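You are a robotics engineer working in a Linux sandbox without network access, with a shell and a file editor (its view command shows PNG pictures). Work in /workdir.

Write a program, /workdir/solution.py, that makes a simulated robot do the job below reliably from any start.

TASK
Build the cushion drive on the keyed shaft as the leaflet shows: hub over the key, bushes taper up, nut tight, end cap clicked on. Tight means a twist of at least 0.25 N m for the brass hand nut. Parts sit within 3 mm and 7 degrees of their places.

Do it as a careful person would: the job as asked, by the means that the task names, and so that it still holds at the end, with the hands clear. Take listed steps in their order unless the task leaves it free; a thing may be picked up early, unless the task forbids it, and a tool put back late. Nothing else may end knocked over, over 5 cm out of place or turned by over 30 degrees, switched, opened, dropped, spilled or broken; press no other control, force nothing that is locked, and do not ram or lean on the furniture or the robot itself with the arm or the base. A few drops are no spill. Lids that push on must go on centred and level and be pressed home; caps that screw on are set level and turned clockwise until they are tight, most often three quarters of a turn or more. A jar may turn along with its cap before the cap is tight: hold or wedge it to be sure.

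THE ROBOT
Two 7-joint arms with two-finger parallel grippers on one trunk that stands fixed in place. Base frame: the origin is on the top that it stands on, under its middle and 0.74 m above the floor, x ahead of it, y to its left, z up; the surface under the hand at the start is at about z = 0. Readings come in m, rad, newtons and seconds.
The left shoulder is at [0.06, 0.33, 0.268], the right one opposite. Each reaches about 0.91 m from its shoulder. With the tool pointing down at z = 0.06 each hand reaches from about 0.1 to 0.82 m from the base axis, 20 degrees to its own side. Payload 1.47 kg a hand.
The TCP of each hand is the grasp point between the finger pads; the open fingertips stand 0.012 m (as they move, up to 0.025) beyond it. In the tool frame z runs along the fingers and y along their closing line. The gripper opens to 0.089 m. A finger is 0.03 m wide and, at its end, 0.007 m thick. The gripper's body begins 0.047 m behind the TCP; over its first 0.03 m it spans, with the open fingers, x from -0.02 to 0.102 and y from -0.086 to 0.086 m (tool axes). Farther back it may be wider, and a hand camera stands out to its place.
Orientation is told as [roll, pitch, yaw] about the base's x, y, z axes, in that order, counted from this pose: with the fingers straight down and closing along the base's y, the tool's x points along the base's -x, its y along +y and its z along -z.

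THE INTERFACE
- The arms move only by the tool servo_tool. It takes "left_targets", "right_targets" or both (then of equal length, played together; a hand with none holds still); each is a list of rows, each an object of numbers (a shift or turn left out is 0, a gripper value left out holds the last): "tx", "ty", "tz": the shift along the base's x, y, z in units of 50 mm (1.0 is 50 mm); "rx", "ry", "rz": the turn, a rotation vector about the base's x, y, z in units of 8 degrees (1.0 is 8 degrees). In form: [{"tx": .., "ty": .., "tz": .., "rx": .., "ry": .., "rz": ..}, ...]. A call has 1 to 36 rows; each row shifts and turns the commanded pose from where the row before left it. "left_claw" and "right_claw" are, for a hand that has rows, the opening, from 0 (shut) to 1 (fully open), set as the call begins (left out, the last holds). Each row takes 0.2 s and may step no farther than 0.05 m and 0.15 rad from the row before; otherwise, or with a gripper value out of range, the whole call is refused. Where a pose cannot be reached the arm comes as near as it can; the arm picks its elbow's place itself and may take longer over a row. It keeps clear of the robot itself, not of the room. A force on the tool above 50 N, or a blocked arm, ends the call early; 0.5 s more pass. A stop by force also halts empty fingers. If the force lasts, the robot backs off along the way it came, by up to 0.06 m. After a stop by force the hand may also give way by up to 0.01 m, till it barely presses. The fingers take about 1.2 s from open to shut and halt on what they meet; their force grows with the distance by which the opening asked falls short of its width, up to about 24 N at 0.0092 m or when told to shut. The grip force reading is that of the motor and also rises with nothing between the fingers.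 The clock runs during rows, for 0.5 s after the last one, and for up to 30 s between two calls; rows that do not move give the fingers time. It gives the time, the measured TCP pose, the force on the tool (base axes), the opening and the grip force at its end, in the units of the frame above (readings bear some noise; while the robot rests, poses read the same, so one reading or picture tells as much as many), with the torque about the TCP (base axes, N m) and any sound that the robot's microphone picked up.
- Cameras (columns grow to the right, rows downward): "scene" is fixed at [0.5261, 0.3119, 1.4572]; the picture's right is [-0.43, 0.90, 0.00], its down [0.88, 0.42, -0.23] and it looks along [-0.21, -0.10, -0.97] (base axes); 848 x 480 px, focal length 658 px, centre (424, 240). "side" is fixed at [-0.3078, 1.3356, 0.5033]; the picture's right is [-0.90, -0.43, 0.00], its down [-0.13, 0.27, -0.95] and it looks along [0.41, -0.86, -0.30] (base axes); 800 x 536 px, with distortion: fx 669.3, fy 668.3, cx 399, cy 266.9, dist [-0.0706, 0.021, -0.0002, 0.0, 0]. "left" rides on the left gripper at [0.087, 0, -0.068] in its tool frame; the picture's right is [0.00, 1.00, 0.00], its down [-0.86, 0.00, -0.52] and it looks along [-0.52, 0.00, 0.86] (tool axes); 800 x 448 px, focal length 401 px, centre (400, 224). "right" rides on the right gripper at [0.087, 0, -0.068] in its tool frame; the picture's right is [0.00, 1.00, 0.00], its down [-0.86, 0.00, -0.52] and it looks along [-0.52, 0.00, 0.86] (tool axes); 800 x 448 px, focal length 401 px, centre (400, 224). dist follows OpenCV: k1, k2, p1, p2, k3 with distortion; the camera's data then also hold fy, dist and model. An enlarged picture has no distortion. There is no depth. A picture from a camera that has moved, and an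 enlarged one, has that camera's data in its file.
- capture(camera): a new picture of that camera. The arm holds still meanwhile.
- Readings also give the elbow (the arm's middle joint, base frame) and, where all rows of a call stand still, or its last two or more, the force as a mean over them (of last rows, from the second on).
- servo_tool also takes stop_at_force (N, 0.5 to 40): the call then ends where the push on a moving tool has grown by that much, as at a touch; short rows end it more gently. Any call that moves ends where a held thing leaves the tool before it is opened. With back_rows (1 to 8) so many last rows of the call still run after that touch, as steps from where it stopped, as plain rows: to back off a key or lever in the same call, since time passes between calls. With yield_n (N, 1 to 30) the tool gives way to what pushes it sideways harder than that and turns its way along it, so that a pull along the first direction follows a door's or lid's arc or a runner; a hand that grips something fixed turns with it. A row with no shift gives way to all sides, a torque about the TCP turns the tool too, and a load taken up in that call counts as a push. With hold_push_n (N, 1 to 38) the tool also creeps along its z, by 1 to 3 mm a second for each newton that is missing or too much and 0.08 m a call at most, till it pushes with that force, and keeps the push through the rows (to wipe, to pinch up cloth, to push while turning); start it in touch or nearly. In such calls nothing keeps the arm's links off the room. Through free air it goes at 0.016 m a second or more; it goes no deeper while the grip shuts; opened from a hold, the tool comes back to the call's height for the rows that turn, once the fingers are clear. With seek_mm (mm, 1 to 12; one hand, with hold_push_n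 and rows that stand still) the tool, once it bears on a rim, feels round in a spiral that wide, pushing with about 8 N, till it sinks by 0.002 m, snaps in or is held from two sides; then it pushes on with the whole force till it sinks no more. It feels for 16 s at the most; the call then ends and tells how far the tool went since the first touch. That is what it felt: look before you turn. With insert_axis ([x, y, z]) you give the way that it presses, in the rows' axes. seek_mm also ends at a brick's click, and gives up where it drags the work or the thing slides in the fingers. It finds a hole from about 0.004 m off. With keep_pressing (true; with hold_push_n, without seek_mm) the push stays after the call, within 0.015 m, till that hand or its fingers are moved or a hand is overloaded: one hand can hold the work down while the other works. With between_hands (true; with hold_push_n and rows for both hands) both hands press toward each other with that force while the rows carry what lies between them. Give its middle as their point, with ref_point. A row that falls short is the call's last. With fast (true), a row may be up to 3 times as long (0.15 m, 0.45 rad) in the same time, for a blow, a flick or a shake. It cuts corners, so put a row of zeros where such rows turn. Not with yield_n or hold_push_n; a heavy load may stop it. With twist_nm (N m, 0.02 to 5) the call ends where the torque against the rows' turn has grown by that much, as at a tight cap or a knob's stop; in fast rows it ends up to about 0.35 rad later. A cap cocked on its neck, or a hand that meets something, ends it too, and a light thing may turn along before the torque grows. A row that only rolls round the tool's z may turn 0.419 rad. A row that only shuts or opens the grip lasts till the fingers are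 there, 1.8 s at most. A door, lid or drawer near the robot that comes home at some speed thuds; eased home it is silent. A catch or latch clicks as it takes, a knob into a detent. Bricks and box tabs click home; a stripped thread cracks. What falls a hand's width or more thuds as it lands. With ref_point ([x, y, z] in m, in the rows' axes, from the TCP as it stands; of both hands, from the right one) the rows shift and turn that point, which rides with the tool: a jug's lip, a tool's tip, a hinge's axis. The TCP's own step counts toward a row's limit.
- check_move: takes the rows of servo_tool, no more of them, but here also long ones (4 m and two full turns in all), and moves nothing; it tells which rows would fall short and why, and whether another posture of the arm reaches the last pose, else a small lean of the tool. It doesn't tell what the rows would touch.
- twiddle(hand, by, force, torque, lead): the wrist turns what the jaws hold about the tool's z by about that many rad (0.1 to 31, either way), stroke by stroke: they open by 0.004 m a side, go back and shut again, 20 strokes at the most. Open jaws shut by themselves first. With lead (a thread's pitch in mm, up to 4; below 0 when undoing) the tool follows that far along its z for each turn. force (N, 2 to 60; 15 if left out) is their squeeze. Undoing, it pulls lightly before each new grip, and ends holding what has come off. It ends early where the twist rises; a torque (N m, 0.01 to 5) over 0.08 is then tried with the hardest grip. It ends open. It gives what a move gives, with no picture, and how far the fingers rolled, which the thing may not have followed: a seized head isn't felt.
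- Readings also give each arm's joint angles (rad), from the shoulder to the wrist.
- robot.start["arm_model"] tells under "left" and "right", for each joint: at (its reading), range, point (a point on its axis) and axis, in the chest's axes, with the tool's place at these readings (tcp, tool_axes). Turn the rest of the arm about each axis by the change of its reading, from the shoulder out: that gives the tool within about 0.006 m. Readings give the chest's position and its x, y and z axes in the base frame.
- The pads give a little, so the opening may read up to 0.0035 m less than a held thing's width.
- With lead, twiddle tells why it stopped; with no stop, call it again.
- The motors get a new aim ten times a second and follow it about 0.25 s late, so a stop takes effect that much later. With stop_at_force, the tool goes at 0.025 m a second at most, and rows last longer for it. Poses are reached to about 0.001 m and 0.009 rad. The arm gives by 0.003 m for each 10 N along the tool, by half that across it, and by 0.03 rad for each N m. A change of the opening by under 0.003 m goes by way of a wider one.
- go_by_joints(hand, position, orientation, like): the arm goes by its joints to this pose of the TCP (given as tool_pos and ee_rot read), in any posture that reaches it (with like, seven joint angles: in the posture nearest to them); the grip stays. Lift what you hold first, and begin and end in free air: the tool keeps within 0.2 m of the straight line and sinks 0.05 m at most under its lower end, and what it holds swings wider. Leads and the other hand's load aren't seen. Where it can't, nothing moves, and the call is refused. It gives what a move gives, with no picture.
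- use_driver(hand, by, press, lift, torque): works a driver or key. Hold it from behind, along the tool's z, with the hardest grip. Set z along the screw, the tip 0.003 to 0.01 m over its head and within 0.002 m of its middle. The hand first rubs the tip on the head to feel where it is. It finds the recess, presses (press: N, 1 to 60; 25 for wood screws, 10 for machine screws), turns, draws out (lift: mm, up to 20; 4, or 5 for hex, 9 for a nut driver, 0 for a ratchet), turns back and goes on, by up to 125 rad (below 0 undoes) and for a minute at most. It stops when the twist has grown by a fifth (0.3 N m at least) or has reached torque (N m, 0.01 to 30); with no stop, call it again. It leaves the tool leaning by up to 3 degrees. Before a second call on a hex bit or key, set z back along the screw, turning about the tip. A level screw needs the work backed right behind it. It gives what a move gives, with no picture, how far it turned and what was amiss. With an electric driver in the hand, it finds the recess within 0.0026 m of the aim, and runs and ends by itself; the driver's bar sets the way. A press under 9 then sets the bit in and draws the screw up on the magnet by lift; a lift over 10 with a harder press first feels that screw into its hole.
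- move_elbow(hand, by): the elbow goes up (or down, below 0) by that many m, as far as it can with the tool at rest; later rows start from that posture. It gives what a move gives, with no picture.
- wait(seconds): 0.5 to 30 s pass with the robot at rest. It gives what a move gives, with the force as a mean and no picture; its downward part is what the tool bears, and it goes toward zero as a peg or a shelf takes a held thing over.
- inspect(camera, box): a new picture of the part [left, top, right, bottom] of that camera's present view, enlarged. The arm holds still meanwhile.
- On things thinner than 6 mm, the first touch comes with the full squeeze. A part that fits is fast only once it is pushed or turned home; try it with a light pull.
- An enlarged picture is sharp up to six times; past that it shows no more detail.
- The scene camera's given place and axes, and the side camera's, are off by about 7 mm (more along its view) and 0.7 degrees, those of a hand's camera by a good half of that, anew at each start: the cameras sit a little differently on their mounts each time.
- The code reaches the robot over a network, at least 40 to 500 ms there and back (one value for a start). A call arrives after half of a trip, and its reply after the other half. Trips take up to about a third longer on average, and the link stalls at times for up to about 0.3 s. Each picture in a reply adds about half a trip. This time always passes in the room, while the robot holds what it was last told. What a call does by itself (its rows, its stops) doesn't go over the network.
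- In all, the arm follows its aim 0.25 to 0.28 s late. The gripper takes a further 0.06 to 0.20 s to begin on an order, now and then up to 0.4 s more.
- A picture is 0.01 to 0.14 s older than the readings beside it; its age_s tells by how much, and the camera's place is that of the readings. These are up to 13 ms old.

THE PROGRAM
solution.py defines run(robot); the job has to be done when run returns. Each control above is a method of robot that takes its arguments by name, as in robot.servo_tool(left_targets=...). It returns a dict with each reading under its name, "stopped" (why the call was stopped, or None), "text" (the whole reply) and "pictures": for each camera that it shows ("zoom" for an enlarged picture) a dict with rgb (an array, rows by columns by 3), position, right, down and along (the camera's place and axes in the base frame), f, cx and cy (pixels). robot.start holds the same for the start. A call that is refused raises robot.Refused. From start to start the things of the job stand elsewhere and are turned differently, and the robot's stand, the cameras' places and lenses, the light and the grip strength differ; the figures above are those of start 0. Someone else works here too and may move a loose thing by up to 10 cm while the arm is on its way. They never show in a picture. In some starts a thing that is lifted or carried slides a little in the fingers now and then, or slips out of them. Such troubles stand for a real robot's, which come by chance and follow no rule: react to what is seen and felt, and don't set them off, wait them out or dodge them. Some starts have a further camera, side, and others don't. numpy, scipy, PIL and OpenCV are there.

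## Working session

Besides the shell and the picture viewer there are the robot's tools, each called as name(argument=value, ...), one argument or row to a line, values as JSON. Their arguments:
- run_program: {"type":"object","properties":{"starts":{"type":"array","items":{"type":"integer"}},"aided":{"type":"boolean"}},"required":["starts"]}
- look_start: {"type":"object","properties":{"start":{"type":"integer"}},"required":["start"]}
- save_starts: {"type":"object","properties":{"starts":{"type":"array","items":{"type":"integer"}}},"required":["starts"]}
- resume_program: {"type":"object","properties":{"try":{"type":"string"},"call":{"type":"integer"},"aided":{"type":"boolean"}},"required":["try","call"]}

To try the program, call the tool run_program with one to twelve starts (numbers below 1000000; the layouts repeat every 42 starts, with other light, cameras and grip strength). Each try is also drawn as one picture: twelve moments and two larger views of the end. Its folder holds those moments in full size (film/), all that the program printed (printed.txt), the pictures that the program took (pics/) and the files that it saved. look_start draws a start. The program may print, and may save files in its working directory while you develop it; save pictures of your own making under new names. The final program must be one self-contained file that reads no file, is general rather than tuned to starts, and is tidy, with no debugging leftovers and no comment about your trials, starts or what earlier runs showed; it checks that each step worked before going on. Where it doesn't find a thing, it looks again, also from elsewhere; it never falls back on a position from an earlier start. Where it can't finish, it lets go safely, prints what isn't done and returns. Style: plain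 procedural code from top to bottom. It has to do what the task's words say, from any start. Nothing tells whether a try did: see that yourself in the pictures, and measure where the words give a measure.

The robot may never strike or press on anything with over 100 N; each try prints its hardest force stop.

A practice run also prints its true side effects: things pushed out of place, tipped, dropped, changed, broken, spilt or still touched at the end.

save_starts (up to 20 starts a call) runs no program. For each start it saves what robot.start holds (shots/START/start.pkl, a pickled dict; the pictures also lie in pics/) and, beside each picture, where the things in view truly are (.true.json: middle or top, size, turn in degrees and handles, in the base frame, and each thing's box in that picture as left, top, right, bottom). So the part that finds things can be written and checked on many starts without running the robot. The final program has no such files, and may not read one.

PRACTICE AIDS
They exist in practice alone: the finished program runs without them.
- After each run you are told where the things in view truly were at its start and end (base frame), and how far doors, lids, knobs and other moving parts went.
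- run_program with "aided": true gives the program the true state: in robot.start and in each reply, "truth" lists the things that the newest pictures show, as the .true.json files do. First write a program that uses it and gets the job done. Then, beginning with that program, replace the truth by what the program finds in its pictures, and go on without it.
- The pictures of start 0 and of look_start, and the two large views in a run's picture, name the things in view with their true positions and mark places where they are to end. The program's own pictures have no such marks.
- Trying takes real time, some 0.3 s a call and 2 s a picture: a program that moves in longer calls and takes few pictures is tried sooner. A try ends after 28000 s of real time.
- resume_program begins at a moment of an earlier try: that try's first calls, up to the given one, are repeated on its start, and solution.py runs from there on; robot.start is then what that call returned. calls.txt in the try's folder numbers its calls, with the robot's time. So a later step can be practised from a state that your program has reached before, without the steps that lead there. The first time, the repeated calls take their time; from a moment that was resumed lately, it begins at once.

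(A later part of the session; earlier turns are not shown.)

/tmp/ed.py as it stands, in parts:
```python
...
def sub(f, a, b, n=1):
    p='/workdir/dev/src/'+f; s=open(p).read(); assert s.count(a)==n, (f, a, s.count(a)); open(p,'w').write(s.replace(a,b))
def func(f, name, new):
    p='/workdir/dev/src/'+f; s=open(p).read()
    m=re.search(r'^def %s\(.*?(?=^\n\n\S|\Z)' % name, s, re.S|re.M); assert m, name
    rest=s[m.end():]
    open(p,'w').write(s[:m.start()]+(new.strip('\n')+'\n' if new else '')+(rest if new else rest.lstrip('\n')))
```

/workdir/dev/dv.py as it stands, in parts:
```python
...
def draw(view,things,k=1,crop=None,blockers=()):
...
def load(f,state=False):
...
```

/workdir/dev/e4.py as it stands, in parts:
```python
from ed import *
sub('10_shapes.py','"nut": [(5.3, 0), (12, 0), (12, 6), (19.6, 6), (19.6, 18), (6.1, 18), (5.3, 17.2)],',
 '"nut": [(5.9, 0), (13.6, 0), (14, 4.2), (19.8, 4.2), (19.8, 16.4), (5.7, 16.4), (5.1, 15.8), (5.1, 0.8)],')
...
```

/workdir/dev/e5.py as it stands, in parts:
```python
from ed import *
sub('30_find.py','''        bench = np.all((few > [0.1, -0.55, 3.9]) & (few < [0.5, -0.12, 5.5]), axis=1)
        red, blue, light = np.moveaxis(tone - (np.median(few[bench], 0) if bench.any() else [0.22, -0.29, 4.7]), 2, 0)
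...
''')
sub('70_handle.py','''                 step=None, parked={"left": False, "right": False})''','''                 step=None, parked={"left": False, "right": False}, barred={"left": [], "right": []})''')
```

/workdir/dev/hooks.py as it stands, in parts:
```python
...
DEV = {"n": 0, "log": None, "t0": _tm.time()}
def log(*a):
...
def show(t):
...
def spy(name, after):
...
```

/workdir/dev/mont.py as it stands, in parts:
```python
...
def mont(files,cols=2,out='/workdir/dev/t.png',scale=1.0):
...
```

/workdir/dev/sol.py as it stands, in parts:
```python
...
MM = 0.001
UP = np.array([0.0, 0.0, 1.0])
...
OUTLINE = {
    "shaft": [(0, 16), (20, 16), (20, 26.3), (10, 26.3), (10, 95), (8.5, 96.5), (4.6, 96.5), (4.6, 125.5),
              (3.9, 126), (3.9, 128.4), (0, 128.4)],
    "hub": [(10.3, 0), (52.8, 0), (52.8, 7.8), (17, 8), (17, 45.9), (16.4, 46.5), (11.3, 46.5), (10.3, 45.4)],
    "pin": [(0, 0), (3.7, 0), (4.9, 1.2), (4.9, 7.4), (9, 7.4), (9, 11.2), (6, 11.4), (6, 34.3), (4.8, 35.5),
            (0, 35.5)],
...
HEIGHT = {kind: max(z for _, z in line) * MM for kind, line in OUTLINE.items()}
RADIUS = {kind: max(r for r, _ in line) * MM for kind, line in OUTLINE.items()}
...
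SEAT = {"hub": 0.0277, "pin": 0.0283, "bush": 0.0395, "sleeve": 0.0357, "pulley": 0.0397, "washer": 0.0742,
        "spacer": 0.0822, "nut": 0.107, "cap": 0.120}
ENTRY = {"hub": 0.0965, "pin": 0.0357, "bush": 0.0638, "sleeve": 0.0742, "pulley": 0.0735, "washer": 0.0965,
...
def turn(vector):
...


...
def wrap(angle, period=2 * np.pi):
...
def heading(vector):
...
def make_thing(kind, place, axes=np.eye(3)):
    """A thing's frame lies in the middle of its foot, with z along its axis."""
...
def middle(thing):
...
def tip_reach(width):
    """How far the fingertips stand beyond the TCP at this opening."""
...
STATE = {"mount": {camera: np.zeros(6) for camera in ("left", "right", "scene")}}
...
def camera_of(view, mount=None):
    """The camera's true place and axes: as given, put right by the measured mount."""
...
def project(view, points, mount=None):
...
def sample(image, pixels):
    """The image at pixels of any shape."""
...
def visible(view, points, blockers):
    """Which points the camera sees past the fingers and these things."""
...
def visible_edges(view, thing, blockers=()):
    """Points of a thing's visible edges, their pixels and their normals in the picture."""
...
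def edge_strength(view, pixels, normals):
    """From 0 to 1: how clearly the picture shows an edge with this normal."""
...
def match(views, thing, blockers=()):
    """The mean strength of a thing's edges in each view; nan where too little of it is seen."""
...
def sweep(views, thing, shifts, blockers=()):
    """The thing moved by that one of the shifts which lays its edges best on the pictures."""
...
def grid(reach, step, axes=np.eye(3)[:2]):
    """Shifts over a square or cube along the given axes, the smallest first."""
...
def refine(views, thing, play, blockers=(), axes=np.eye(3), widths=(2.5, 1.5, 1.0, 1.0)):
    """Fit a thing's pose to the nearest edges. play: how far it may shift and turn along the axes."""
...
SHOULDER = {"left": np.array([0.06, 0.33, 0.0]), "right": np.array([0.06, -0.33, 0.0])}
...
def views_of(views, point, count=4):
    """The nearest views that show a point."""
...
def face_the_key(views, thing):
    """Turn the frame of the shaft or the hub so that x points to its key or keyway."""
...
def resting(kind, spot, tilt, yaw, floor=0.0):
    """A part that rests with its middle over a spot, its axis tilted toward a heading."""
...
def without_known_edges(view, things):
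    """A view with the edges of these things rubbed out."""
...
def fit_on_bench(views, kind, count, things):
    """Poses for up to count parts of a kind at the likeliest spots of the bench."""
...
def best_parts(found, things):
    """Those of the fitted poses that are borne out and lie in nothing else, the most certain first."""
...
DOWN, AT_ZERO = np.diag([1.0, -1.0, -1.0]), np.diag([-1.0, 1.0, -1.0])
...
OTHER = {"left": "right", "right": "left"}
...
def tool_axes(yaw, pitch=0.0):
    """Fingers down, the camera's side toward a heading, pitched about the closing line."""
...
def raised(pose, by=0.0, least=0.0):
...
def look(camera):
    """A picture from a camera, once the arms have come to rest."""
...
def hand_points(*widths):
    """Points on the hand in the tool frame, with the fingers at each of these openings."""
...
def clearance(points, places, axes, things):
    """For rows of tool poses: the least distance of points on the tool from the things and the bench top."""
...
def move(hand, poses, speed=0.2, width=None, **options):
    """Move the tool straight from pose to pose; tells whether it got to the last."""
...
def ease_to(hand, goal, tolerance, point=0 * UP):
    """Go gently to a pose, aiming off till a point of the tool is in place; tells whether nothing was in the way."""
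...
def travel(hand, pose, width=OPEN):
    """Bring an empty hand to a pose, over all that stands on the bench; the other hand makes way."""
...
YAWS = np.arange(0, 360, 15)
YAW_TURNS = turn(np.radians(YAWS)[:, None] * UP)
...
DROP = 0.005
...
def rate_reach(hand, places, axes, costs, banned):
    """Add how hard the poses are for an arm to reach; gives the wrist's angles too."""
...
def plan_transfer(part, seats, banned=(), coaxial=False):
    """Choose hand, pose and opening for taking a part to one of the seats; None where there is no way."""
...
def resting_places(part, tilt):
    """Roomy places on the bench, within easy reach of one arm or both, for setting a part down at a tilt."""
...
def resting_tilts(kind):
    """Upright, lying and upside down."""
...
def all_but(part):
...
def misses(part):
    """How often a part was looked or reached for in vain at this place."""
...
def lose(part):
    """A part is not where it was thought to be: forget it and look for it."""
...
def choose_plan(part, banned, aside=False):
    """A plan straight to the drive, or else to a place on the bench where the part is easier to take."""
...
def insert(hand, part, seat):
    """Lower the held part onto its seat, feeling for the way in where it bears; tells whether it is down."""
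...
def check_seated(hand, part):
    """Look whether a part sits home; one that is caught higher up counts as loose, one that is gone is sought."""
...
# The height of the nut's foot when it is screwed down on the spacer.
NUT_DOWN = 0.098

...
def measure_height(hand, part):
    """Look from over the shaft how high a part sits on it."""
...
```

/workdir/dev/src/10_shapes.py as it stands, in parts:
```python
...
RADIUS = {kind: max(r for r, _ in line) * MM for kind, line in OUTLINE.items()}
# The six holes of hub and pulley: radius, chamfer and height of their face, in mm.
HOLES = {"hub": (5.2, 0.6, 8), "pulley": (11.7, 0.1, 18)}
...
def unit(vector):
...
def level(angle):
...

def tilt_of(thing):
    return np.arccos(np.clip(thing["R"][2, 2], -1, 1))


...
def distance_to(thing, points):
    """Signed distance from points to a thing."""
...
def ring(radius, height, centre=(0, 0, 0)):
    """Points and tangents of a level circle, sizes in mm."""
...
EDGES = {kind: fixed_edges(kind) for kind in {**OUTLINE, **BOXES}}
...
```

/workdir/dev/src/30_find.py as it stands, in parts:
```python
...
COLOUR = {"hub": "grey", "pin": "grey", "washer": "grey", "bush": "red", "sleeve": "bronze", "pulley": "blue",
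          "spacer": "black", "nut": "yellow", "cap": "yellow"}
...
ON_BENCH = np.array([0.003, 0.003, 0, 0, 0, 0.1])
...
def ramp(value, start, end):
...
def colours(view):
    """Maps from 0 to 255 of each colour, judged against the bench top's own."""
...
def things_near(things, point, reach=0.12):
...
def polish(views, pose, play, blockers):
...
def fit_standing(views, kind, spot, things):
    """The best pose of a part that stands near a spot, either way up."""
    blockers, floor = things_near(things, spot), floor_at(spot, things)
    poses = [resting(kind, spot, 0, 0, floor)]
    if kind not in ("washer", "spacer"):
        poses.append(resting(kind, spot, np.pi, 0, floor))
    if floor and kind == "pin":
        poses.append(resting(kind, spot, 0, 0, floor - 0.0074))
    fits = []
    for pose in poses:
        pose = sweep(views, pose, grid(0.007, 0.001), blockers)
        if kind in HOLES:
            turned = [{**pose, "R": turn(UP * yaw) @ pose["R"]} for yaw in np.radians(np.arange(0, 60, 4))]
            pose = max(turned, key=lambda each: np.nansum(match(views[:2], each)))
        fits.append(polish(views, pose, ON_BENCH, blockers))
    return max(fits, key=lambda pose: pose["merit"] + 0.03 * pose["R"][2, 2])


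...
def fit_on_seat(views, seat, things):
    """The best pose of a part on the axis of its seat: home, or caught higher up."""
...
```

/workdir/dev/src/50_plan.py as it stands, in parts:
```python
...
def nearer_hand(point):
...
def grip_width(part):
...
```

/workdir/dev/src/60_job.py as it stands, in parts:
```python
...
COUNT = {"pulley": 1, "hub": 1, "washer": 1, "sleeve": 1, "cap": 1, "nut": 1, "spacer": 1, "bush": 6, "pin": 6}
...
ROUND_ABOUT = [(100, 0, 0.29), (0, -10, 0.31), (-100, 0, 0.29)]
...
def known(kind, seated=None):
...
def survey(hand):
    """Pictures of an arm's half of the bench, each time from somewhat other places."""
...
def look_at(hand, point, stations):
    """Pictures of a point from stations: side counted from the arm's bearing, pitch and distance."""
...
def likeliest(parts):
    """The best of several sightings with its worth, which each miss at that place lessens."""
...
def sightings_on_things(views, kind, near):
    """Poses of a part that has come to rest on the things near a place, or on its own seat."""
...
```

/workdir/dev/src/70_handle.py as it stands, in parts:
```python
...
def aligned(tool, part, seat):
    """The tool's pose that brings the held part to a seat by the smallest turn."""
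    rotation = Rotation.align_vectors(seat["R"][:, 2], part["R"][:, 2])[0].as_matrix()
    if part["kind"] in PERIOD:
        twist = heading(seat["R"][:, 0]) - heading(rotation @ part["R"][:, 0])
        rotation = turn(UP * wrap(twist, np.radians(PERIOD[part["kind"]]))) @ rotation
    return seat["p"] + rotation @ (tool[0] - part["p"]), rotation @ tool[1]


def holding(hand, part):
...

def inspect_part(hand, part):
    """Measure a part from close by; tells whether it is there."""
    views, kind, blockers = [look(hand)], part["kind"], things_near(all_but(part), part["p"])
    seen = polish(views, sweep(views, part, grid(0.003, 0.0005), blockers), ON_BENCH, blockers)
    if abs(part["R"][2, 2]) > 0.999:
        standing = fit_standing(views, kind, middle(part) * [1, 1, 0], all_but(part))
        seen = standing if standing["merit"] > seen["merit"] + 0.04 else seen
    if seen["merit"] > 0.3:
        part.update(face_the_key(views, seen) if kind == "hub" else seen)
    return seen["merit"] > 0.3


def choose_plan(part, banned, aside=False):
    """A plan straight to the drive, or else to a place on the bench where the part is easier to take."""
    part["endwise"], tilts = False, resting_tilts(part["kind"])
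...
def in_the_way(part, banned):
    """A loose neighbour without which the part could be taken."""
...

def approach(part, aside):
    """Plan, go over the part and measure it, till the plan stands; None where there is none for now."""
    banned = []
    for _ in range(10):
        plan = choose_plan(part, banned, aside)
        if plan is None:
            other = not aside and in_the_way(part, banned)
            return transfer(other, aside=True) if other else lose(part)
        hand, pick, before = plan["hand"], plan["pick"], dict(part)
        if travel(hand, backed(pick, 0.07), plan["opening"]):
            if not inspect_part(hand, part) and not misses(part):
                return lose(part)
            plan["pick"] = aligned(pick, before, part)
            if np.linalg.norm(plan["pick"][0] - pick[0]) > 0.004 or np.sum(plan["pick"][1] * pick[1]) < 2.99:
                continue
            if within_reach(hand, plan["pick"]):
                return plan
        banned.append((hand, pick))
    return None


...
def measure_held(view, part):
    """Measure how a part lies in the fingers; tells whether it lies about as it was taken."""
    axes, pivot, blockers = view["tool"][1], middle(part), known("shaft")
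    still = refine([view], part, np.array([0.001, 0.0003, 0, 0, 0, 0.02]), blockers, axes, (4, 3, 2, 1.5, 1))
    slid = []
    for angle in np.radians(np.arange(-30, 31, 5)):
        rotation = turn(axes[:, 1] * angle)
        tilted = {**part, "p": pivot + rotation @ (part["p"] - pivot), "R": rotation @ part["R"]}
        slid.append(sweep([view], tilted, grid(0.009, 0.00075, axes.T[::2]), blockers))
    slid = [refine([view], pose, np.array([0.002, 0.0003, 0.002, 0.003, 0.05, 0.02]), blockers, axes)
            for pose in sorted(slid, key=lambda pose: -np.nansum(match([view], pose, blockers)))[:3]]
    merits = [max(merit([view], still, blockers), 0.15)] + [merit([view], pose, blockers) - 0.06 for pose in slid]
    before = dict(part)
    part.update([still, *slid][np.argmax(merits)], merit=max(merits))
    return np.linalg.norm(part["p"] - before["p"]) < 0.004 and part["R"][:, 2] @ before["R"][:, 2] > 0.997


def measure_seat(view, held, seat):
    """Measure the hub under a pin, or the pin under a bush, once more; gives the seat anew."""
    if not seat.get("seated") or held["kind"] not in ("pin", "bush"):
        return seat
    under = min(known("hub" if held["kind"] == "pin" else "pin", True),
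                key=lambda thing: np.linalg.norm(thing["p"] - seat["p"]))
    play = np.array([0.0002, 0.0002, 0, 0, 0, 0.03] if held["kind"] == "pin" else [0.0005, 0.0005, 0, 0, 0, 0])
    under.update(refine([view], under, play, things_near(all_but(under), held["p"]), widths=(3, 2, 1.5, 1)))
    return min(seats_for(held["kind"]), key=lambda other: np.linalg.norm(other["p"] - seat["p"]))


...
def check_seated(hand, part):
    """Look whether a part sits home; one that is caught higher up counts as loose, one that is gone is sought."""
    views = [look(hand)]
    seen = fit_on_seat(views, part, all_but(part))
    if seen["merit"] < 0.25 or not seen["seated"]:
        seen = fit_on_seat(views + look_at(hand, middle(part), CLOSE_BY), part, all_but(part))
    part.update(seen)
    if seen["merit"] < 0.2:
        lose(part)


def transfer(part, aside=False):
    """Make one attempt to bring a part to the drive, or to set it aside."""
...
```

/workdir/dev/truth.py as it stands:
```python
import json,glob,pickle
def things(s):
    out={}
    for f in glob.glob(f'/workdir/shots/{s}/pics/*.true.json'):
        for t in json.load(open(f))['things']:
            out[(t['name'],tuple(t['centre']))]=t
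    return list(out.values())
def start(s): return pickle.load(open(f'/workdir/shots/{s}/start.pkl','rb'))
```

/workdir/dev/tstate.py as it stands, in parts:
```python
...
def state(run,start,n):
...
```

View /workdir/dev/t.png

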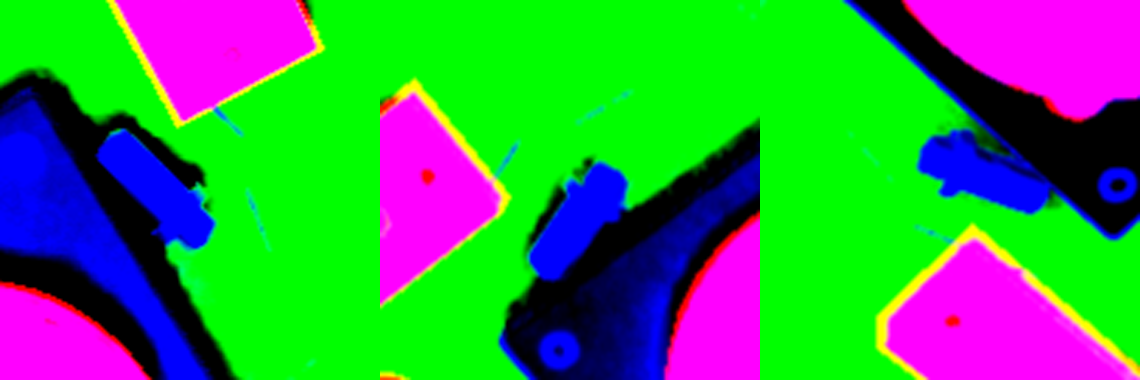

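```bash
cd /workdir/dev; cat > e6.py <<'E'
from ed import *
func('60_job.py','find_again','''
def find_again(kind, near):
    """Look for a missing part: round the place where it was last, round the drive, then over the whole bench."""
    hand, things, views, parts = nearer_hand(near), STATE["things"], [], []
    for place, enough in ((near, 0.34), (known("shaft")[0]["p"], 0.3), (hand, 0.3), (OTHER[hand], 0.0)):
        close = not isinstance(place, str)
        taken = look_at(hand, place * [1, 1, 0] + UP * 0.02, ROUND_ABOUT) if close else survey(place)
        views += [without_known_edges(view, things) for view in taken]
        if not views:
            continue
        parts += best_parts(fit_on_bench(views, kind, COUNT[kind] - len(known(kind)), things), things)
        if close and likeliest(parts)[0] < 0.5:
            parts += sightings_on_things(views, kind, place)
        worth, part = likeliest(parts)
        if worth > enough:
            things.append(face_the_key(views_of(views, part["p"]), part) if kind == "hub" else part)
            return
''')
func('50_plan.py','end_holds','''
def end_holds(part):
    """Holds across the two ends of a lying part, deep ones and shallow ones, in the same form."""
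    holds, line = [], np.array(OUTLINE[part["kind"]]) * MM
    face = min(line[abs(line[:, 1] - end) < 0.5 * MM, 0].max() for end in (0, HEIGHT[part["kind"]]))
    for extra, depth in ((0, min(RADIUS[part["kind"]] - 0.004, 0.008)), (1.5, 0.001), (3, 0.003 - face)):
        for aside in np.arange(-0.012, 0.013, 0.003):
            for yaw in np.radians([90, 82, 98, -90, -82, -98]):
                axes = tool_axes(heading(part["R"][:, 2]) + yaw)
                place = middle(part) + axes @ [aside, 0, depth - tip_reach(grip_width(part))]
                cost = abs(aside) / 0.02 + 3 * abs(np.cos(yaw)) + extra
                holds.append((cost, cost, (place - part["p"]) @ part["R"], part["R"].T @ axes))
    return sorted(holds, key=lambda hold: hold[0])
''')
E
python3 e6.py; ./build.sh; cat tmass.py | head -60; cat > t97c.py <<'E'
from tstate import *
state('027',97,247); STATE.setdefault('barred',{'left':[],'right':[]}); base=STATE['things']
for p,hd in (((337.2,115.2,10.3),114),((332.5,121.5,10.3),109)):
    part=make_thing('pin',np.array(p)*MM,turn(UP*np.radians(hd))@turn([0,np.radians(97),0])); STATE['things']=base+[part]
    t0=time.time(); r=choose_plan(part,[]); 
    print(time.time()-t0,part['endwise'],r and (r['cost'],r['opening'],((r['pick'][0]+r['pick'][1][:,2]*tip_reach(grip_width(part))-middle(part))@r['pick'][1]*1000).round(1),np.degrees(np.arccos(-r['pick'][1][2,2]))))
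E
python3 t97c.py
```

```text
from fake import *
kinds=sys.argv[1].split(','); N=int(sys.argv[2]); rng=np.random.default_rng(int(sys.argv[3])); C=checkpoints(); keys=sorted(C); ok=0; T=[]
for i in range(N):
    kind=kinds[i%len(kinds)]
    while True:
        run,s,L=C[rng.choice(keys)]; ns=[n for n,k in L if k==kind]
        if ns: break
    n=rng.choice(ns); load_state(run,s,n)
    if not known(kind,False): continue
    part=sol.next_part(kind)
    for _ in range(100):
        d=level(rng.uniform(0,6.28))*rng.uniform(.05,.1); q={**part,'p':part['p']+d}; q['p'][2]=0 if tilt(part)<3 else q['p'][2]
        pts=EDGES[kind][:,:3]@q['R'].T+q['p']
        if q['p'][0]>-.035 and all(distance_to(t,pts).min()>(.004 if t['kind']!='post' else -.023 if kind in('hub','pulley') else 0) for t in all_but(part)): break
    else: continue
    part.update(q); p0=part['p'].copy(); r=go(part)
    bad='FAIL' in r or LOG.get('ik') or LOG['gap'][0]<.0005 or LOG.get('noway') or LOG['n']>1
    ok+=not bad; T.append((LOG.get('over',0),LOG.get('len',0),LOG.get('tway',0)))
    if bad: print(kind,run,s,n,(p0*1000).round().tolist(),r,flush=True)
print('plain',ok,'of',len(T),np.mean(T,0),np.max(T,0))
7.945827484130859 True None
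8.237386465072632 True None
```

```bash
cd /workdir/dev; cat > e7.py <<'E'
from ed import *
func('30_find.py','merit','''
def ends_agree(view, cap):
    """From 0 to 1: whether those ends of the cap that face the camera look dark where it is open, else plain."""
    agreement = 1.0
    for height, outward, hollow in ((0, -1, 1), (HEIGHT["cap"], 1, 0)):
        if outward * unit(camera_of(view)[0] - cap["p"]) @ cap["R"][:, 2] > 0.5:
            centre, rim = (np.median(sample(view["rgb"], project(view, points @ cap["R"].T + cap["p"])).mean(1))
                           for points in (ring(radius, height / MM)[:, :3] for radius in (2.5, 7.5)))
            agreement -= abs(ramp(np.log((rim + 6) / (centre + 6)), 0.15, 0.45) - hollow)
    return agreement


def merit(views, thing, blockers=()):
    """From 0 to 1: how well the pictures bear a part out, by its edges and by its colour."""
    line = np.array(OUTLINE[thing["kind"]], float)
    skin = np.vstack([ring(*spot)[::2, :3] for spot in (line[:-1] + line[1:]) / 2]) @ thing["R"].T + thing["p"]
    scores = []
    for view, edges in zip(views, match(views, thing, blockers)):
        seen = visible(view, skin, [thing, *blockers])
        if seen.any() and edges > 0:
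            tint = sample(colours(view)[COLOUR[thing["kind"]]], project(view, skin[seen])).mean() / 255
            ends = 0.6 + 0.4 * ends_agree(view, thing) if thing["kind"] == "cap" else 1
            scores.append(edges * min(tint / 0.35, 1) * ends)
    return np.mean(sorted(scores)[len(scores) // 3:]) if scores else 0.0
''')
sub('10_shapes.py','''def tilt_of(thing):''','''def flipped(thing):
    """A part end for end."""
    return {**thing, "p": 2 * middle(thing) - thing["p"], "R": thing["R"] * [1, -1, -1]}


def tilt_of(thing):''')
E
python3 e7.py; ./build.sh; python3 tflip.py | cut -c1-140; cat > tflip2.py <<'E'
from tstate import *
import re,collections
R=collections.defaultdict(list)
for d in sorted(glob.glob('/workdir/runs/'+sys.argv[1]+'_start*')):
    try: L=open(d+'/log.txt').read()
    except: continue
    for m in re.finditer(r'\[(\d+) \d+\] <(inspect_part|measure_held|check_seated)[^>]*> (True|False) .*?(bush|nut|cap|sleeve|spacer|washer) \[([^\]]*)\] tilt (\S+) hd (\S+) yaw (\S+) m (\S+)(.*)',L):
        n,tag,ok,kind,p,t,hd,yaw,mm,rest=m.groups()
        if kind not in sys.argv[2].split(','): continue
        try: v=load(f'{d}/v{int(n):04d}.pkl',True)
        except FileNotFoundError: continue
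        part=make_thing(kind,np.array(p.split(),float)*MM,turn(UP*np.radians(float(hd)))@turn([0,np.radians(float(t)),0]))
        bl=[t for t in things_near(STATE['things'],part['p']) if t['kind']!=kind or np.linalg.norm(t['p']-part['p'])>.01] if tag!='measure_held' else known('shaft')
        out=[]
        for q in (part,flipped(part)):
            if tag=='inspect_part': q=polish([v],sweep([v],q,grid(.005,.0005),bl),ON_BENCH,bl)
            elif tag=='check_seated': q=polish([v],q,np.array([.0005,.0005,0,0,0,.05]),bl)
            else:
                q=refine([v],q,np.array([0.001,0.0003,0,0,0,0.02]),bl,v['tool'][1],(4,3,2,1.5,1)); q['merit']=merit([v],q,bl)
            out.append(q['merit'])
        R[kind,tag].append((round(out[0]-out[1],2),round(out[0],2),d[-12:].strip('/'),n,t,re.findall(r'true off.*tilt (\d+)',rest)))
for k in sorted(R):
    a=np.array([r[:2] for r in R[k]]); print(k,len(a),'diff pct 0/10/50/100',np.percentile(a[:,0],[0,10,50,100]).round(2),'m',np.percentile(a[:,1],[0,50]).round(2),[(float(r[0]),r[2][-2:],r[3],r[4]) for r in sorted(R[k])[:3]])
E
python3 tflip2.py 027 bush,nut,cap,sleeve,spacer,washer
```

```text
92 (549, 552, 555) nut [426.2 251.2  -0. ] tilt 0.0 hd 76 yaw -0.0 m 0.71 [0.6258 0.8015 0.6129]
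92 (549, 552, 555) nut [426.2 251.2  16.4] tilt 180.0 hd -129 yaw 180.0 m 0.68 [0.6746 0.6854 0.5989]
92 (559,) nut [426.2 250.7   0. ] tilt 0.0 hd 171 yaw 0.0 m 0.42 [0.4174]
92 (559,) nut [426.2 251.   16.4] tilt 180.0 hd 119 yaw -180.0 m 0.54 [0.5418]
90 (607, 610, 613) cap [368.8 269.8   0. ] tilt 0.0 hd -95 yaw -0.0 m 0.45 [   nan 0.8214 0.6897]
90 (607, 610, 613) cap [368.8 269.3  16.7] tilt 180.0 hd 127 yaw -180.0 m 0.79 [   nan 0.7836 0.7953]
90 (617,) cap [367.2 268.8   0. ] tilt 0.0 hd -139 yaw 0.0 m 0.43 [0.7151]
90 (617,) cap [369.1 269.   16.7] tilt 180.0 hd 107 yaw 180.0 m 0.76 [0.7588]
('bush', 'check_seated') 40 diff pct 0/10/50/100 [-0.22  0.13  0.21  0.26] m [0.33 0.72] [(-0.22, '90', '360', '0.0'), (-0.01, '94', '369', '0.0'), (0.0, '90', '458', '0.0')]
('bush', 'inspect_part') 41 diff pct 0/10/50/100 [0.03 0.1  0.14 0.19] m [0.62 0.69] [(0.03, '94', '471', '10.3'), (0.07, '90', '400', '6.2'), (0.08, '94', '442', '4.6')]
('bush', 'measure_held') 44 diff pct 0/10/50/100 [0.07 0.12 0.18 0.27] m [0.35 0.44] [(0.07, '88', '338', '0.2'), (0.08, '93', '348', '0.3'), (0.1, '88', '244', '0.2')]
('cap', 'check_seated') 4 diff pct 0/10/50/100 [0.27 0.28 0.3  0.32] m [0.64 0.66] [(0.27, '88', '545', '0.0'), (0.29, '93', '606', '0.0'), (0.31, '94', '654', '0.0')]
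('cap', 'inspect_part') 14 diff pct 0/10/50/100 [-0.34 -0.34 -0.32  0.34] m [0.41 0.44] [(-0.34, '90', '1151', '0.0'), (-0.34, '90', '617', '0.0'), (-0.34, '90', '778', '0.0')]
('cap', 'measure_held') 62 diff pct 0/10/50/100 [-0.05  0.03  0.14  0.35] m [0.23 0.35] [(-0.05, '90', '1159', '0.2'), (0.01, '90', '787', '0.4'), (0.02, '90', '1057', '0.8')]
('nut', 'check_seated') 6 diff pct 0/10/50/100 [0.12 0.24 0.37 0.42] m [0.38 0.68] [(0.12, '92', '577', '0.0'), (0.36, '90', '550', '0.0'), (0.37, '88', '499', '0.0')]
('nut', 'inspect_part') 8 diff pct 0/10/50/100 [-0.14  0.15  0.29  0.38] m [0.41 0.58] [(-0.14, '92', '559', '0.0'), (0.28, '90', '532', '0.0'), (0.28, '88', '481', '0.0')]
('nut', 'measure_held') 7 diff pct 0/10/50/100 [-0.23  0.05  0.27  0.36] m [0.25 0.47] [(-0.23, '92', '568', '0.4'), (0.24, '88', '489', '0.3'), (0.27, '93', '541', '0.2')]
('sleeve', 'check_seated') 6 diff pct 0/10/50/100 [0.31 0.32 0.34 0.36] m [0.61 0.74] [(0.31, '93', '429', '0.0'), (0.33, '92', '427', '0.0'), (0.34, '90', '386', '0.0')]
('sleeve', 'inspect_part') 7 diff pct 0/10/50/100 [0.25 0.29 0.36 0.4 ] m [0.52 0.71] [(0.25, '94', '405', '0.0'), (0.31, '93', '388', '0.0'), (0.31, '93', '410', '0.0')]
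('sleeve', 'measure_held') 6 diff pct 0/10/50/100 [0.16 0.19 0.23 0.25] m [0.53 0.54] [(0.16, '94', '416', '0.4'), (0.22, '88', '383', '0.4'), (0.22, '93', '421', '0.3')]
('spacer', 'check_seated') 6 diff pct 0/10/50/100 [0.1  0.11 0.12 0.15] m [0.44 0.5 ] [(0.1, '90', '527', '0.0'), (0.11, '94', '571', '0.0'), (0.11, '88', '476', '0.0')]
('spacer', 'inspect_part') 6 diff pct 0/10/50/100 [0.05 0.07 0.1  0.15] m [0.43 0.52] [(0.05, '92', '510', '0.0'), (0.09, '88', '457', '0.0'), (0.09, '93', '490', '0.0')]
('spacer', 'measure_held') 6 diff pct 0/10/50/100 [-0.01 -0.    0.    0.17] m [0.37 0.41] [(-0.01, '93', '498', '0.4'), (-0.0, '90', '517', '0.2'), (0.0, '98', '462', '0.3')]
('washer', 'check_seated') 6 diff pct 0/10/50/100 [0.01 0.01 0.02 0.04] m [0.61 0.68] [(0.01, '90', '504', '0.0'), (0.01, '98', '449', '0.0'), (0.02, '93', '485', '0.0')]
('washer', 'inspect_part') 6 diff pct 0/10/50/100 [0.   0.01 0.04 0.08] m [0.56 0.64] [(0.0, '94', '526', '0.0'), (0.02, '93', '469', '0.0'), (0.03, '98', '431', '0.0')]
('washer', 'measure_held') 6 diff pct 0/10/50/100 [0.01 0.02 0.03 0.06] m [0.54 0.58] [(0.01, '93', '477', '0.2'), (0.02, '98', '440', '0.1'), (0.03, '88', '441', '0.1')]
```

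```bash
cd /workdir/dev; cat > t.py <<'E'
from tstate import *
import re
ims=[]
for s,n in ((90,360),(94,369),(90,458),(92,577)):
    L=open(f'/workdir/runs/027_start{s}/log.txt').read(); l=re.search(r'\[%d \d+\] <check_seated.*'%n,L)[0]; print(l)
    v=load(f'/workdir/runs/027_start{s}/v{n:04d}.pkl',True); kind=re.search(r'(bush|nut) \[([^\]]*)',l); part=make_thing(kind[1],np.array(kind[2].split(),float)*MM)
    bl=[t for t in things_near(STATE['things'],part['p']) if t['kind']!=kind[1] or np.linalg.norm(t['p']-part['p'])>.01]
    for q in (part,flipped(part)):
        q=polish([v],q,np.array([.0005,.0005,0,0,0,.05]),bl); print(show(q)); ims.append(draw(v,[q],4,48,bl))
mont(ims,4,scale=1)
E
python3 t.py
```

```text
[360 569] <check_seated 0.2s> True bush [335.4 -22.2  39.5] tilt 0.0 hd -171 yaw 0.0 m 0.39 | true off [1.6 1.2 1. ] tilt 0 yaw -147.0
bush [335.3 -22.2  39.5] tilt 0.0 hd -171 yaw 0.0 m 0.39
bush [335.5 -21.   60.5] tilt 180.0 hd 46 yaw 0.0 m 0.61
[369 610] <check_seated 0.2s> True bush [ 306.4 -216.3   39.5] tilt 0.0 hd 107 yaw -0.0 m 0.34 | true off [ 2.6 -1.7  1. ] tilt 0 yaw -46.0
bush [ 306.2 -216.2   39.5] tilt 0.0 hd 67 yaw -0.0 m 0.33
bush [ 306.6 -216.6   60.5] tilt 180.0 hd -176 yaw 0.0 m 0.34
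[458 730] <check_seated 2.2s> True bush [336.5  19.2  39.5] tilt 0.0 hd 121 yaw -0.0 m 0.44 | true off [-0.5  2.8  1. ] tilt 0 yaw 133.0
bush [336.1  19.3  39.5] tilt 0.0 hd 136 yaw -0.0 m 0.42
bush [336.6  19.4  60.5] tilt 180.0 hd -136 yaw -0.0 m 0.43
[577 1073] <check_seated 0.2s> True nut [300.3 250.3 107. ] tilt 0.0 hd 77 yaw 0.0 m 0.33 None
nut [300.1 250.  107. ] tilt 0.0 hd 122 yaw 0.0 m 0.38
nut [300.7 250.4 123.4] tilt 180.0 hd 12 yaw -0.0 m 0.26
```

View /workdir/dev/t.png

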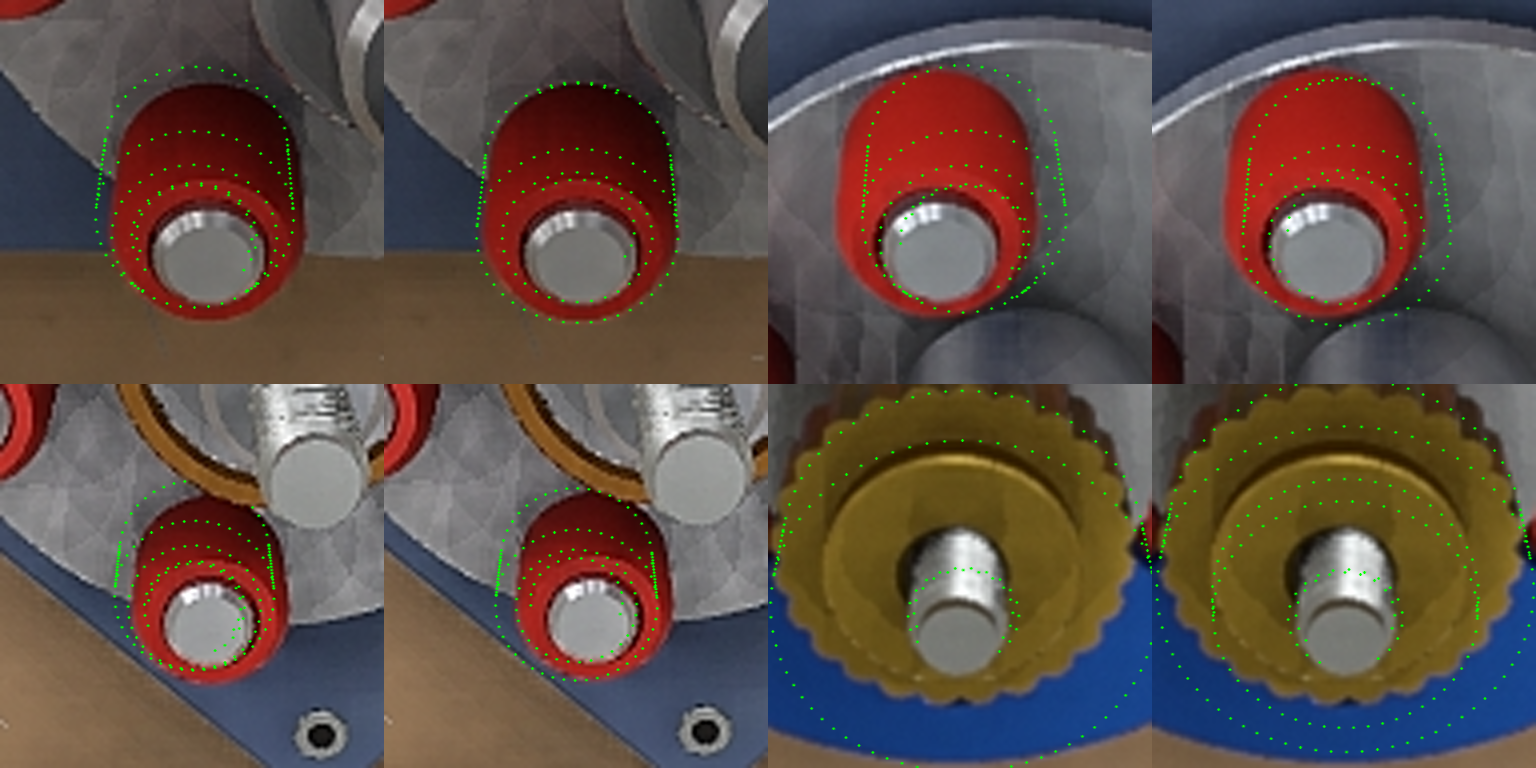

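```bash
cd /workdir/dev; cat > e8.py <<'E'
from ed import *
func('70_handle.py','inspect_part','''
def inspect_part(hand, part):
    """Measure a part from close by, and which way round it is; tells whether it is there."""
    views, kind, blockers = [look(hand)], part["kind"], things_near(all_but(part), part["p"])
    seen = other = polish(views, sweep(views, part, grid(0.003, 0.0005), blockers), ON_BENCH, blockers)
    if abs(part["R"][2, 2]) > 0.999:
        other = fit_standing(views, kind, middle(part) * [1, 1, 0], all_but(part))
    elif kind not in EITHER_WAY:
        other = polish(views, sweep(views, flipped(part), grid(0.005, 0.0005), blockers), ON_BENCH, blockers)
    seen = other if other["merit"] > seen["merit"] + 0.04 else seen
    if seen["merit"] > 0.3:
        part.update(face_the_key(views, seen) if kind == "hub" else seen)
    return seen["merit"] > 0.3
''')
sub('30_find.py','if kind not in ("washer", "spacer"):','if kind not in EITHER_WAY:')
sub('10_shapes.py','# The six holes','EITHER_WAY = ("washer", "spacer")\n# The six holes')
sub('70_handle.py','''    slid = []
    for angle in np.radians(np.arange(-30, 31, 5)):
        rotation = turn(axes[:, 1] * angle)
        tilted = {**part, "p": pivot + rotation @ (part["p"] - pivot), "R": rotation @ part["R"]}
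        slid.append(sweep([view], tilted, grid(0.009, 0.00075, axes.T[::2]), blockers))
''','''    slid = [{**part, "p": pivot + rotation @ (part["p"] - pivot), "R": rotation @ part["R"]}
            for rotation in turn(grid(0.52, 0.087, [axes[:, 1]]))]
    slid += [] if part["kind"] in EITHER_WAY else [flipped(part)]
    slid = [sweep([view], pose, grid(0.009, 0.00075, axes.T[::2]), blockers) for pose in slid]
''')
sub('70_handle.py','''def measure_seat(view, held, seat):''','''def follow_hub(views):
    """The hub has some play on the key: turn it, with its pins and bushes, as the pictures show."""
    group = [part for kind in ("hub", "pin", "bush") for part in known(kind, True)]
    centre, turns = group[0]["p"], turn(grid(0.12, 0.005, [UP]))
    total = np.zeros(len(turns))
    for view in views:
        for part in group:
            points, _, normals = visible_edges(view, part, things_near(all_but(part), centre, 0.1))
            if len(points):
                total += edge_strength(view, project(view, centre + (points - centre) @ turns.transpose(0, 2, 1)),
                                       normals).sum(1)
    rotation = turns[total.argmax()]
    for part in group:
        part.update(p=centre + rotation @ (part["p"] - centre), R=rotation @ part["R"])


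def measure_seat(view, held, seat):''')
sub('70_handle.py','''        return seat
    under = min(''','''        return seat
    follow_hub([view])
    under = min(''')
sub('70_handle.py','''    views = [look(hand)]
    seen = fit_on_seat(views, part, all_but(part))
''','''    views = [look(hand)]
    if part["kind"] in ("pin", "bush"):
        follow_hub(views)
    seen = fit_on_seat(views, part, all_but(part))
''')
sub('70_handle.py','''CLOSE_BY)
    for bush in known("bush", True):''','''CLOSE_BY)
    follow_hub(views)
    for bush in known("bush", True):''')
sub('70_handle.py','''def approach(part, aside):''','''def draw_out(part):
    """Where the fingers can't get round a part, draw it toward open room under the shut fingertips."""
    hand, others, ways = nearer_hand(part["p"]), all_but(part), 0.035 * level(np.radians(YAWS))
    way = ways[np.mean([np.min([distance_to(thing, middle(part) + ways * share) for thing in others], axis=0)
                        for share in (0.5, 1)], axis=0).argmax()]
    skin = EDGES[part["kind"]][:, :3] @ part["R"].T + part["p"]
    tops = skin[skin[:, 2] > skin[:, 2].max() - 0.0007]
    tops = np.vstack([tops.mean(0), tops[::1 + len(tops) // 12]])
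    places = np.repeat(tops + UP * tip_reach(0), len(YAWS), 0)
    axes = np.tile(YAW_TURNS @ DOWN, (len(tops), 1, 1))
    gaps = np.min([clearance(hand_points(0), places + way * share, axes, others) for share in (0, 0.5, 1)], axis=0)
    costs = abs(axes[:, :, 1] @ unit(way)) + np.linalg.norm(places - places[0], axis=1) / 0.02
    costs = rate_reach(hand, places, axes, np.where(gaps > 0.001, costs, np.inf), ())[0]
    place, axes = places[costs.argmin()], axes[costs.argmin()]
    if np.isfinite(costs.min()) and travel(hand, raised((place, axes), 0.07), 0):
        ease_to(hand, raised((place, axes), 0.004), 0.001)
        move(hand, [raised(STATE["aim"][hand], -0.007)], stop_at_force=3)
        if STATE["reading"]["stopped"]:
            move(hand, [(STATE["aim"][hand][0] + way, axes)], speed=0.02, hold_push_n=4)
        move(hand, [raised(STATE["aim"][hand], 0.07)], speed=0.1)


def approach(part, aside):''')
sub('70_handle.py','''            other = not aside and in_the_way(part, banned)
            return transfer(other, aside=True) if other else lose(part)
''','''            other = not aside and in_the_way(part, banned)
            if other:
                return transfer(other, aside=True)
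            if misses(part):
                draw_out(part)
            return lose(part)
''')
E
python3 e8.py; ./build.sh; cat > thub.py <<'E'
from tstate import *
import re
E0,E1=[],[]
for d in sorted(glob.glob('/workdir/runs/027_start*')):
    L=open(d+'/log.txt').read()
    for m in re.finditer(r'\[(\d+) \d+\] <(measure_held|check_seated)[^>]*> .*?(bush|pin) \[',L):
        v=load(f'{d}/v{int(m[1]):04d}.pkl',True)
        if not known('hub',True): continue
        hub=[x for x in v['truth'] or [] if 'hub' in x['name']]
        if not hub: continue
        def err():
            P=[p for p in known('pin',True)]; T=np.array([x['centre'] for x in v['truth'] if 'pin' in x['name'] or 'bush' in x['name']]); e=[]
            for p in P:
                dd=(T-middle(p))[:,:2]; k=np.linalg.norm(dd,axis=1).argmin()
                if np.linalg.norm(dd[k])<.008: e.append(dd[k]@unit(np.cross(UP,p['p']-known('hub')[0]['p']))[:2]*1000)
            return np.mean(e) if e else np.nan
        a=err(); t0=time.process_time(); follow_hub([v]); b=err(); E0.append(a); E1.append(b)
        if abs(b)>1 : print(d[-2:],m[1],m[2],round(a,1),round(b,1),len(known('pin',True)),round(time.process_time()-t0,2))
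print(np.nanpercentile(np.abs(E0),[50,90,100]),np.nanpercentile(np.abs(E1),[50,90,100]),len(E0))
E
python3 thub.py
```

```text
88 116 check_seated 0.0 1.1 1 0.03
88 131 measure_held 1.1 1.5 1 0.02
92 131 measure_held -0.5 -1.1 1 0.02
92 208 measure_held 0.2 -1.9 3 0.02
92 211 measure_held 0.2 -1.9 3 0.02
92 267 check_seated 0.8 1.0 6 0.06
97 123 measure_held -0.8 -1.0 1 0.03
[0.3928 1.4    2.2737] [0.2322 0.7224 1.8898] 169
```

```bash
cd /workdir/dev; cat > t.py <<'E'
from tstate import *
import re
for d in sorted(glob.glob('/workdir/runs/027_start*')+glob.glob('/workdir/runs/020_start*')):
    try: L=open(d+'/log.txt').read()
    except: continue
    out=[]
    for m in re.finditer(r'\[(\d+) \d+\] <measure_height[^>]*> nut (\S+)',L):
        v=load(f'{d}/v{int(m[1]):04d}.pkl',True); part=dict(known('nut')[0]); part['p']=known('shaft')[0]['p']+UP*part['p'][2]
        q=sweep([v],part,grid(.012,.0002,[UP])); out.append(f"{m[2]}>{q['p'][2]*1000:.1f}({merit([v],q,known('shaft')):.2f})")
    print(d[-11:],*out)
E
python3 t.py; cat p_inject.py p_none.py
```

```text
020_start44
020_start49
020_start53 106.2>107.6(0.68) 101.4>103.4(0.70) 96.6>98.2(0.72) 96.6>98.2(0.71)
020_start54 106.2>108.6(0.66) 101.6>103.4(0.69) 97.0>98.4(0.68) 96.8>97.8(0.69)
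020_start57 106.2>108.0(0.71) 101.4>103.4(0.70) 97.2>98.6(0.71) 96.8>98.4(0.72)
020_start63
020_start64 107.8>109.4(0.70) 103.2>104.6(0.70) 98.4>100.2(0.71) 98.6>100.2(0.69)
020_start70
020_start73 106.8>108.4(0.71) 102.0>103.4(0.71) 97.4>98.6(0.73) 97.0>98.4(0.71)
020_start77
020_start79 106.6>108.0(0.69) 101.4>102.8(0.69) 96.8>98.4(0.73) 96.6>98.8(0.70)
020_start80 106.2>108.0(0.68) 101.4>103.2(0.71) 97.0>98.4(0.71) 96.8>98.6(0.69)
027_start88 107.2>109.0(0.68) 102.4>103.4(0.68) 97.6>99.6(0.70)
027_start90 106.0>107.6(0.70) 102.2>103.8(0.69) 97.8>99.6(0.69) 96.6>98.4(0.73)
027_start92 95.0>95.0(0.49) 93.0>94.8(0.58) 93.2>94.6(0.58) 92.8>94.4(0.58) 91.0>92.8(0.60) 91.4>94.4(0.54)
027_start93 106.8>108.4(0.72) 102.4>104.0(0.72) 97.6>99.0(0.73) 97.6>99.2(0.75)
027_start94 106.4>108.0(0.63) 101.2>103.0(0.60) 97.0>99.0(0.63) 97.2>99.2(0.63)
027_start97
027_start98 107.2>108.6(0.67) 102.6>104.2(0.71) 98.0>99.2(0.75) 97.2>99.0(0.76)
RNG = np.random.default_rng()
INJECT = {"hub": .2, "pin": .2, "bush": .25, "sleeve": .4, "pulley": .3, "washer": .4, "spacer": .4, "nut": .4, "cap": .4}
_carry, _move2 = carry, move
def carry(hand, part, goal):
    if part.get("attempts") == 1 and not part.get("injected") and RNG.random() < INJECT[part["kind"]] * 0.85 ** DEV.get("drops", 0):
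        DEV["drop"] = part
    part["injected"] = True
    r = _carry(hand, part, goal); DEV.pop("drop", None); return r
def move(hand, poses, *a, **k):
    part = DEV.pop("drop", None)
    if part is None: return _move2(hand, poses, *a, **k)
    DEV["drops"] = DEV.get("drops", 0) + 1
    n = max(len(poses) - int(RNG.integers(0, min(len(poses), 12))), 1)
    _move2(hand, poses[:n], *a, **k)
    log("NOTE inject", show(part), "of", n, len(poses))
    _move2(hand, poses[n:n + 3] or [STATE["aim"][hand]], speed=0.15, width=grip_width(part) + 0.012)
    _move2(hand, [STATE["aim"][hand]], width=0)
    return False
```

```bash
cd /workdir/dev; python3 - <<'E'
from ed import *
sub('70_handle.py','NUT_DOWN = 0.098','NUT_DOWN = 0.099')
sub('10_shapes.py','"nut": 0.107','"nut": 0.108')
E
cat >> hooks.py <<'E'
spy("draw_out", lambda r, a, pre: "NOTE " + show(a[0]))
E
cat > p_flip.py <<'E'
RNG = np.random.default_rng()
_choose, _fit_all = choose_plan, fit_all
def choose_plan(part, banned, aside=False):
    if DEV.get("force") is None: return _choose(part, banned, aside)
    part["endwise"] = False
    r = plan_transfer(part, DEV["force"](part), banned); log("NOTE forced", r and round(r["cost"], 2)); return r
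def set_to(part, places):
    DEV["force"] = places
    if choose_plan(part, []): transfer(part, aside=True)
    DEV["force"] = None; part["attempts"] = 0
    return any(t is part for t in STATE["things"])
def forget(part):
    log("NOTE forget", show(part)); STATE["things"] = all_but(part); find_again(part["kind"], part["p"])
def flip(kind, steps):
    part = max(known(kind, False), key=lambda p: -abs(np.linalg.norm(p["p"] - SHOULDER[nearer_hand(p["p"])]) - .38) - tilt_of(p))
    for tilt in resting_tilts(kind)[1:1 + steps]:
        if not set_to(part, lambda p: resting_places(p, tilt)): return
    forget(part)
def wedge(kind):
    part = min(known(kind, False), key=lambda p: np.linalg.norm(p["p"] - known("shaft")[0]["p"]) + (tilt_of(p) > 2))
    shaft = known("shaft")[0]; options = []
    for out, half in ((shaft["R"][:, 0], .065), (-shaft["R"][:, 0], .065), (shaft["R"][:, 1], .075), (-shaft["R"][:, 1], .075)):
        for side in (-.04, 0, .04):
            spot = shaft["p"] + out * (half + .06) + np.cross(UP, out) * side
            options.append((min(distance_to(t, spot + UP * .01) for t in all_but(part)) + RNG.random() * .01, spot, out))
    _, spot, out = max(options, key=lambda o: o[0]); tilt = resting_tilts(kind)[1]
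    yaws = heading(out) + np.radians([90, -90, 70, -70, 110, -110])
    if not set_to(part, lambda p: [{**resting(kind, spot, tilt, y, DROP * (kind != "pin")), "drop": DROP * (kind != "pin")} for y in yaws]) or tilt_of(part) < 1: return
    hand = nearer_hand(spot); y = heading(out) + np.pi / 2; b = heading(spot - SHOULDER[hand]); axes = tool_axes(b + wrap(y - b, np.pi))
    start = spot + out * .03 + UP * (tip_reach(0) + .004)
    if travel(hand, raised((start, axes), .06), 0):
        move(hand, [(start, axes)], stop_at_force=5); move(hand, [(start - out * (.09 - .007 - RADIUS[kind] - .001), axes)], stop_at_force=3)
        move(hand, [(STATE["aim"][hand][0] + out * .004, axes)], speed=.02); move(hand, [raised(STATE["aim"][hand], .08)], speed=.1)
    part["p"] = part["p"] - out * .05; forget(part)
_end_holds = end_holds
def end_holds(part): return []
def fit_all(kind):
    if not DEV.get("did" + kind):
        DEV["did" + kind] = True; STATE["step"] = kind
        if kind == "bush": flip(kind, 2)
        if kind in ("pin", "bush"): wedge(kind)
        if kind in ("nut", "cap"): flip(kind, 2 if RNG.random() < .7 else 1)
    _fit_all(kind)
E
./build.sh /workdir/dev/p_flip.py; python3 lint.py sol.py x; cd /tmp && python3 -c "
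import sys; sys.path.insert(0,'/workdir'); import solution"
```

```text
unused ['distance_table', 'fixed_edges', 'run']
long [] 1848 lines
```

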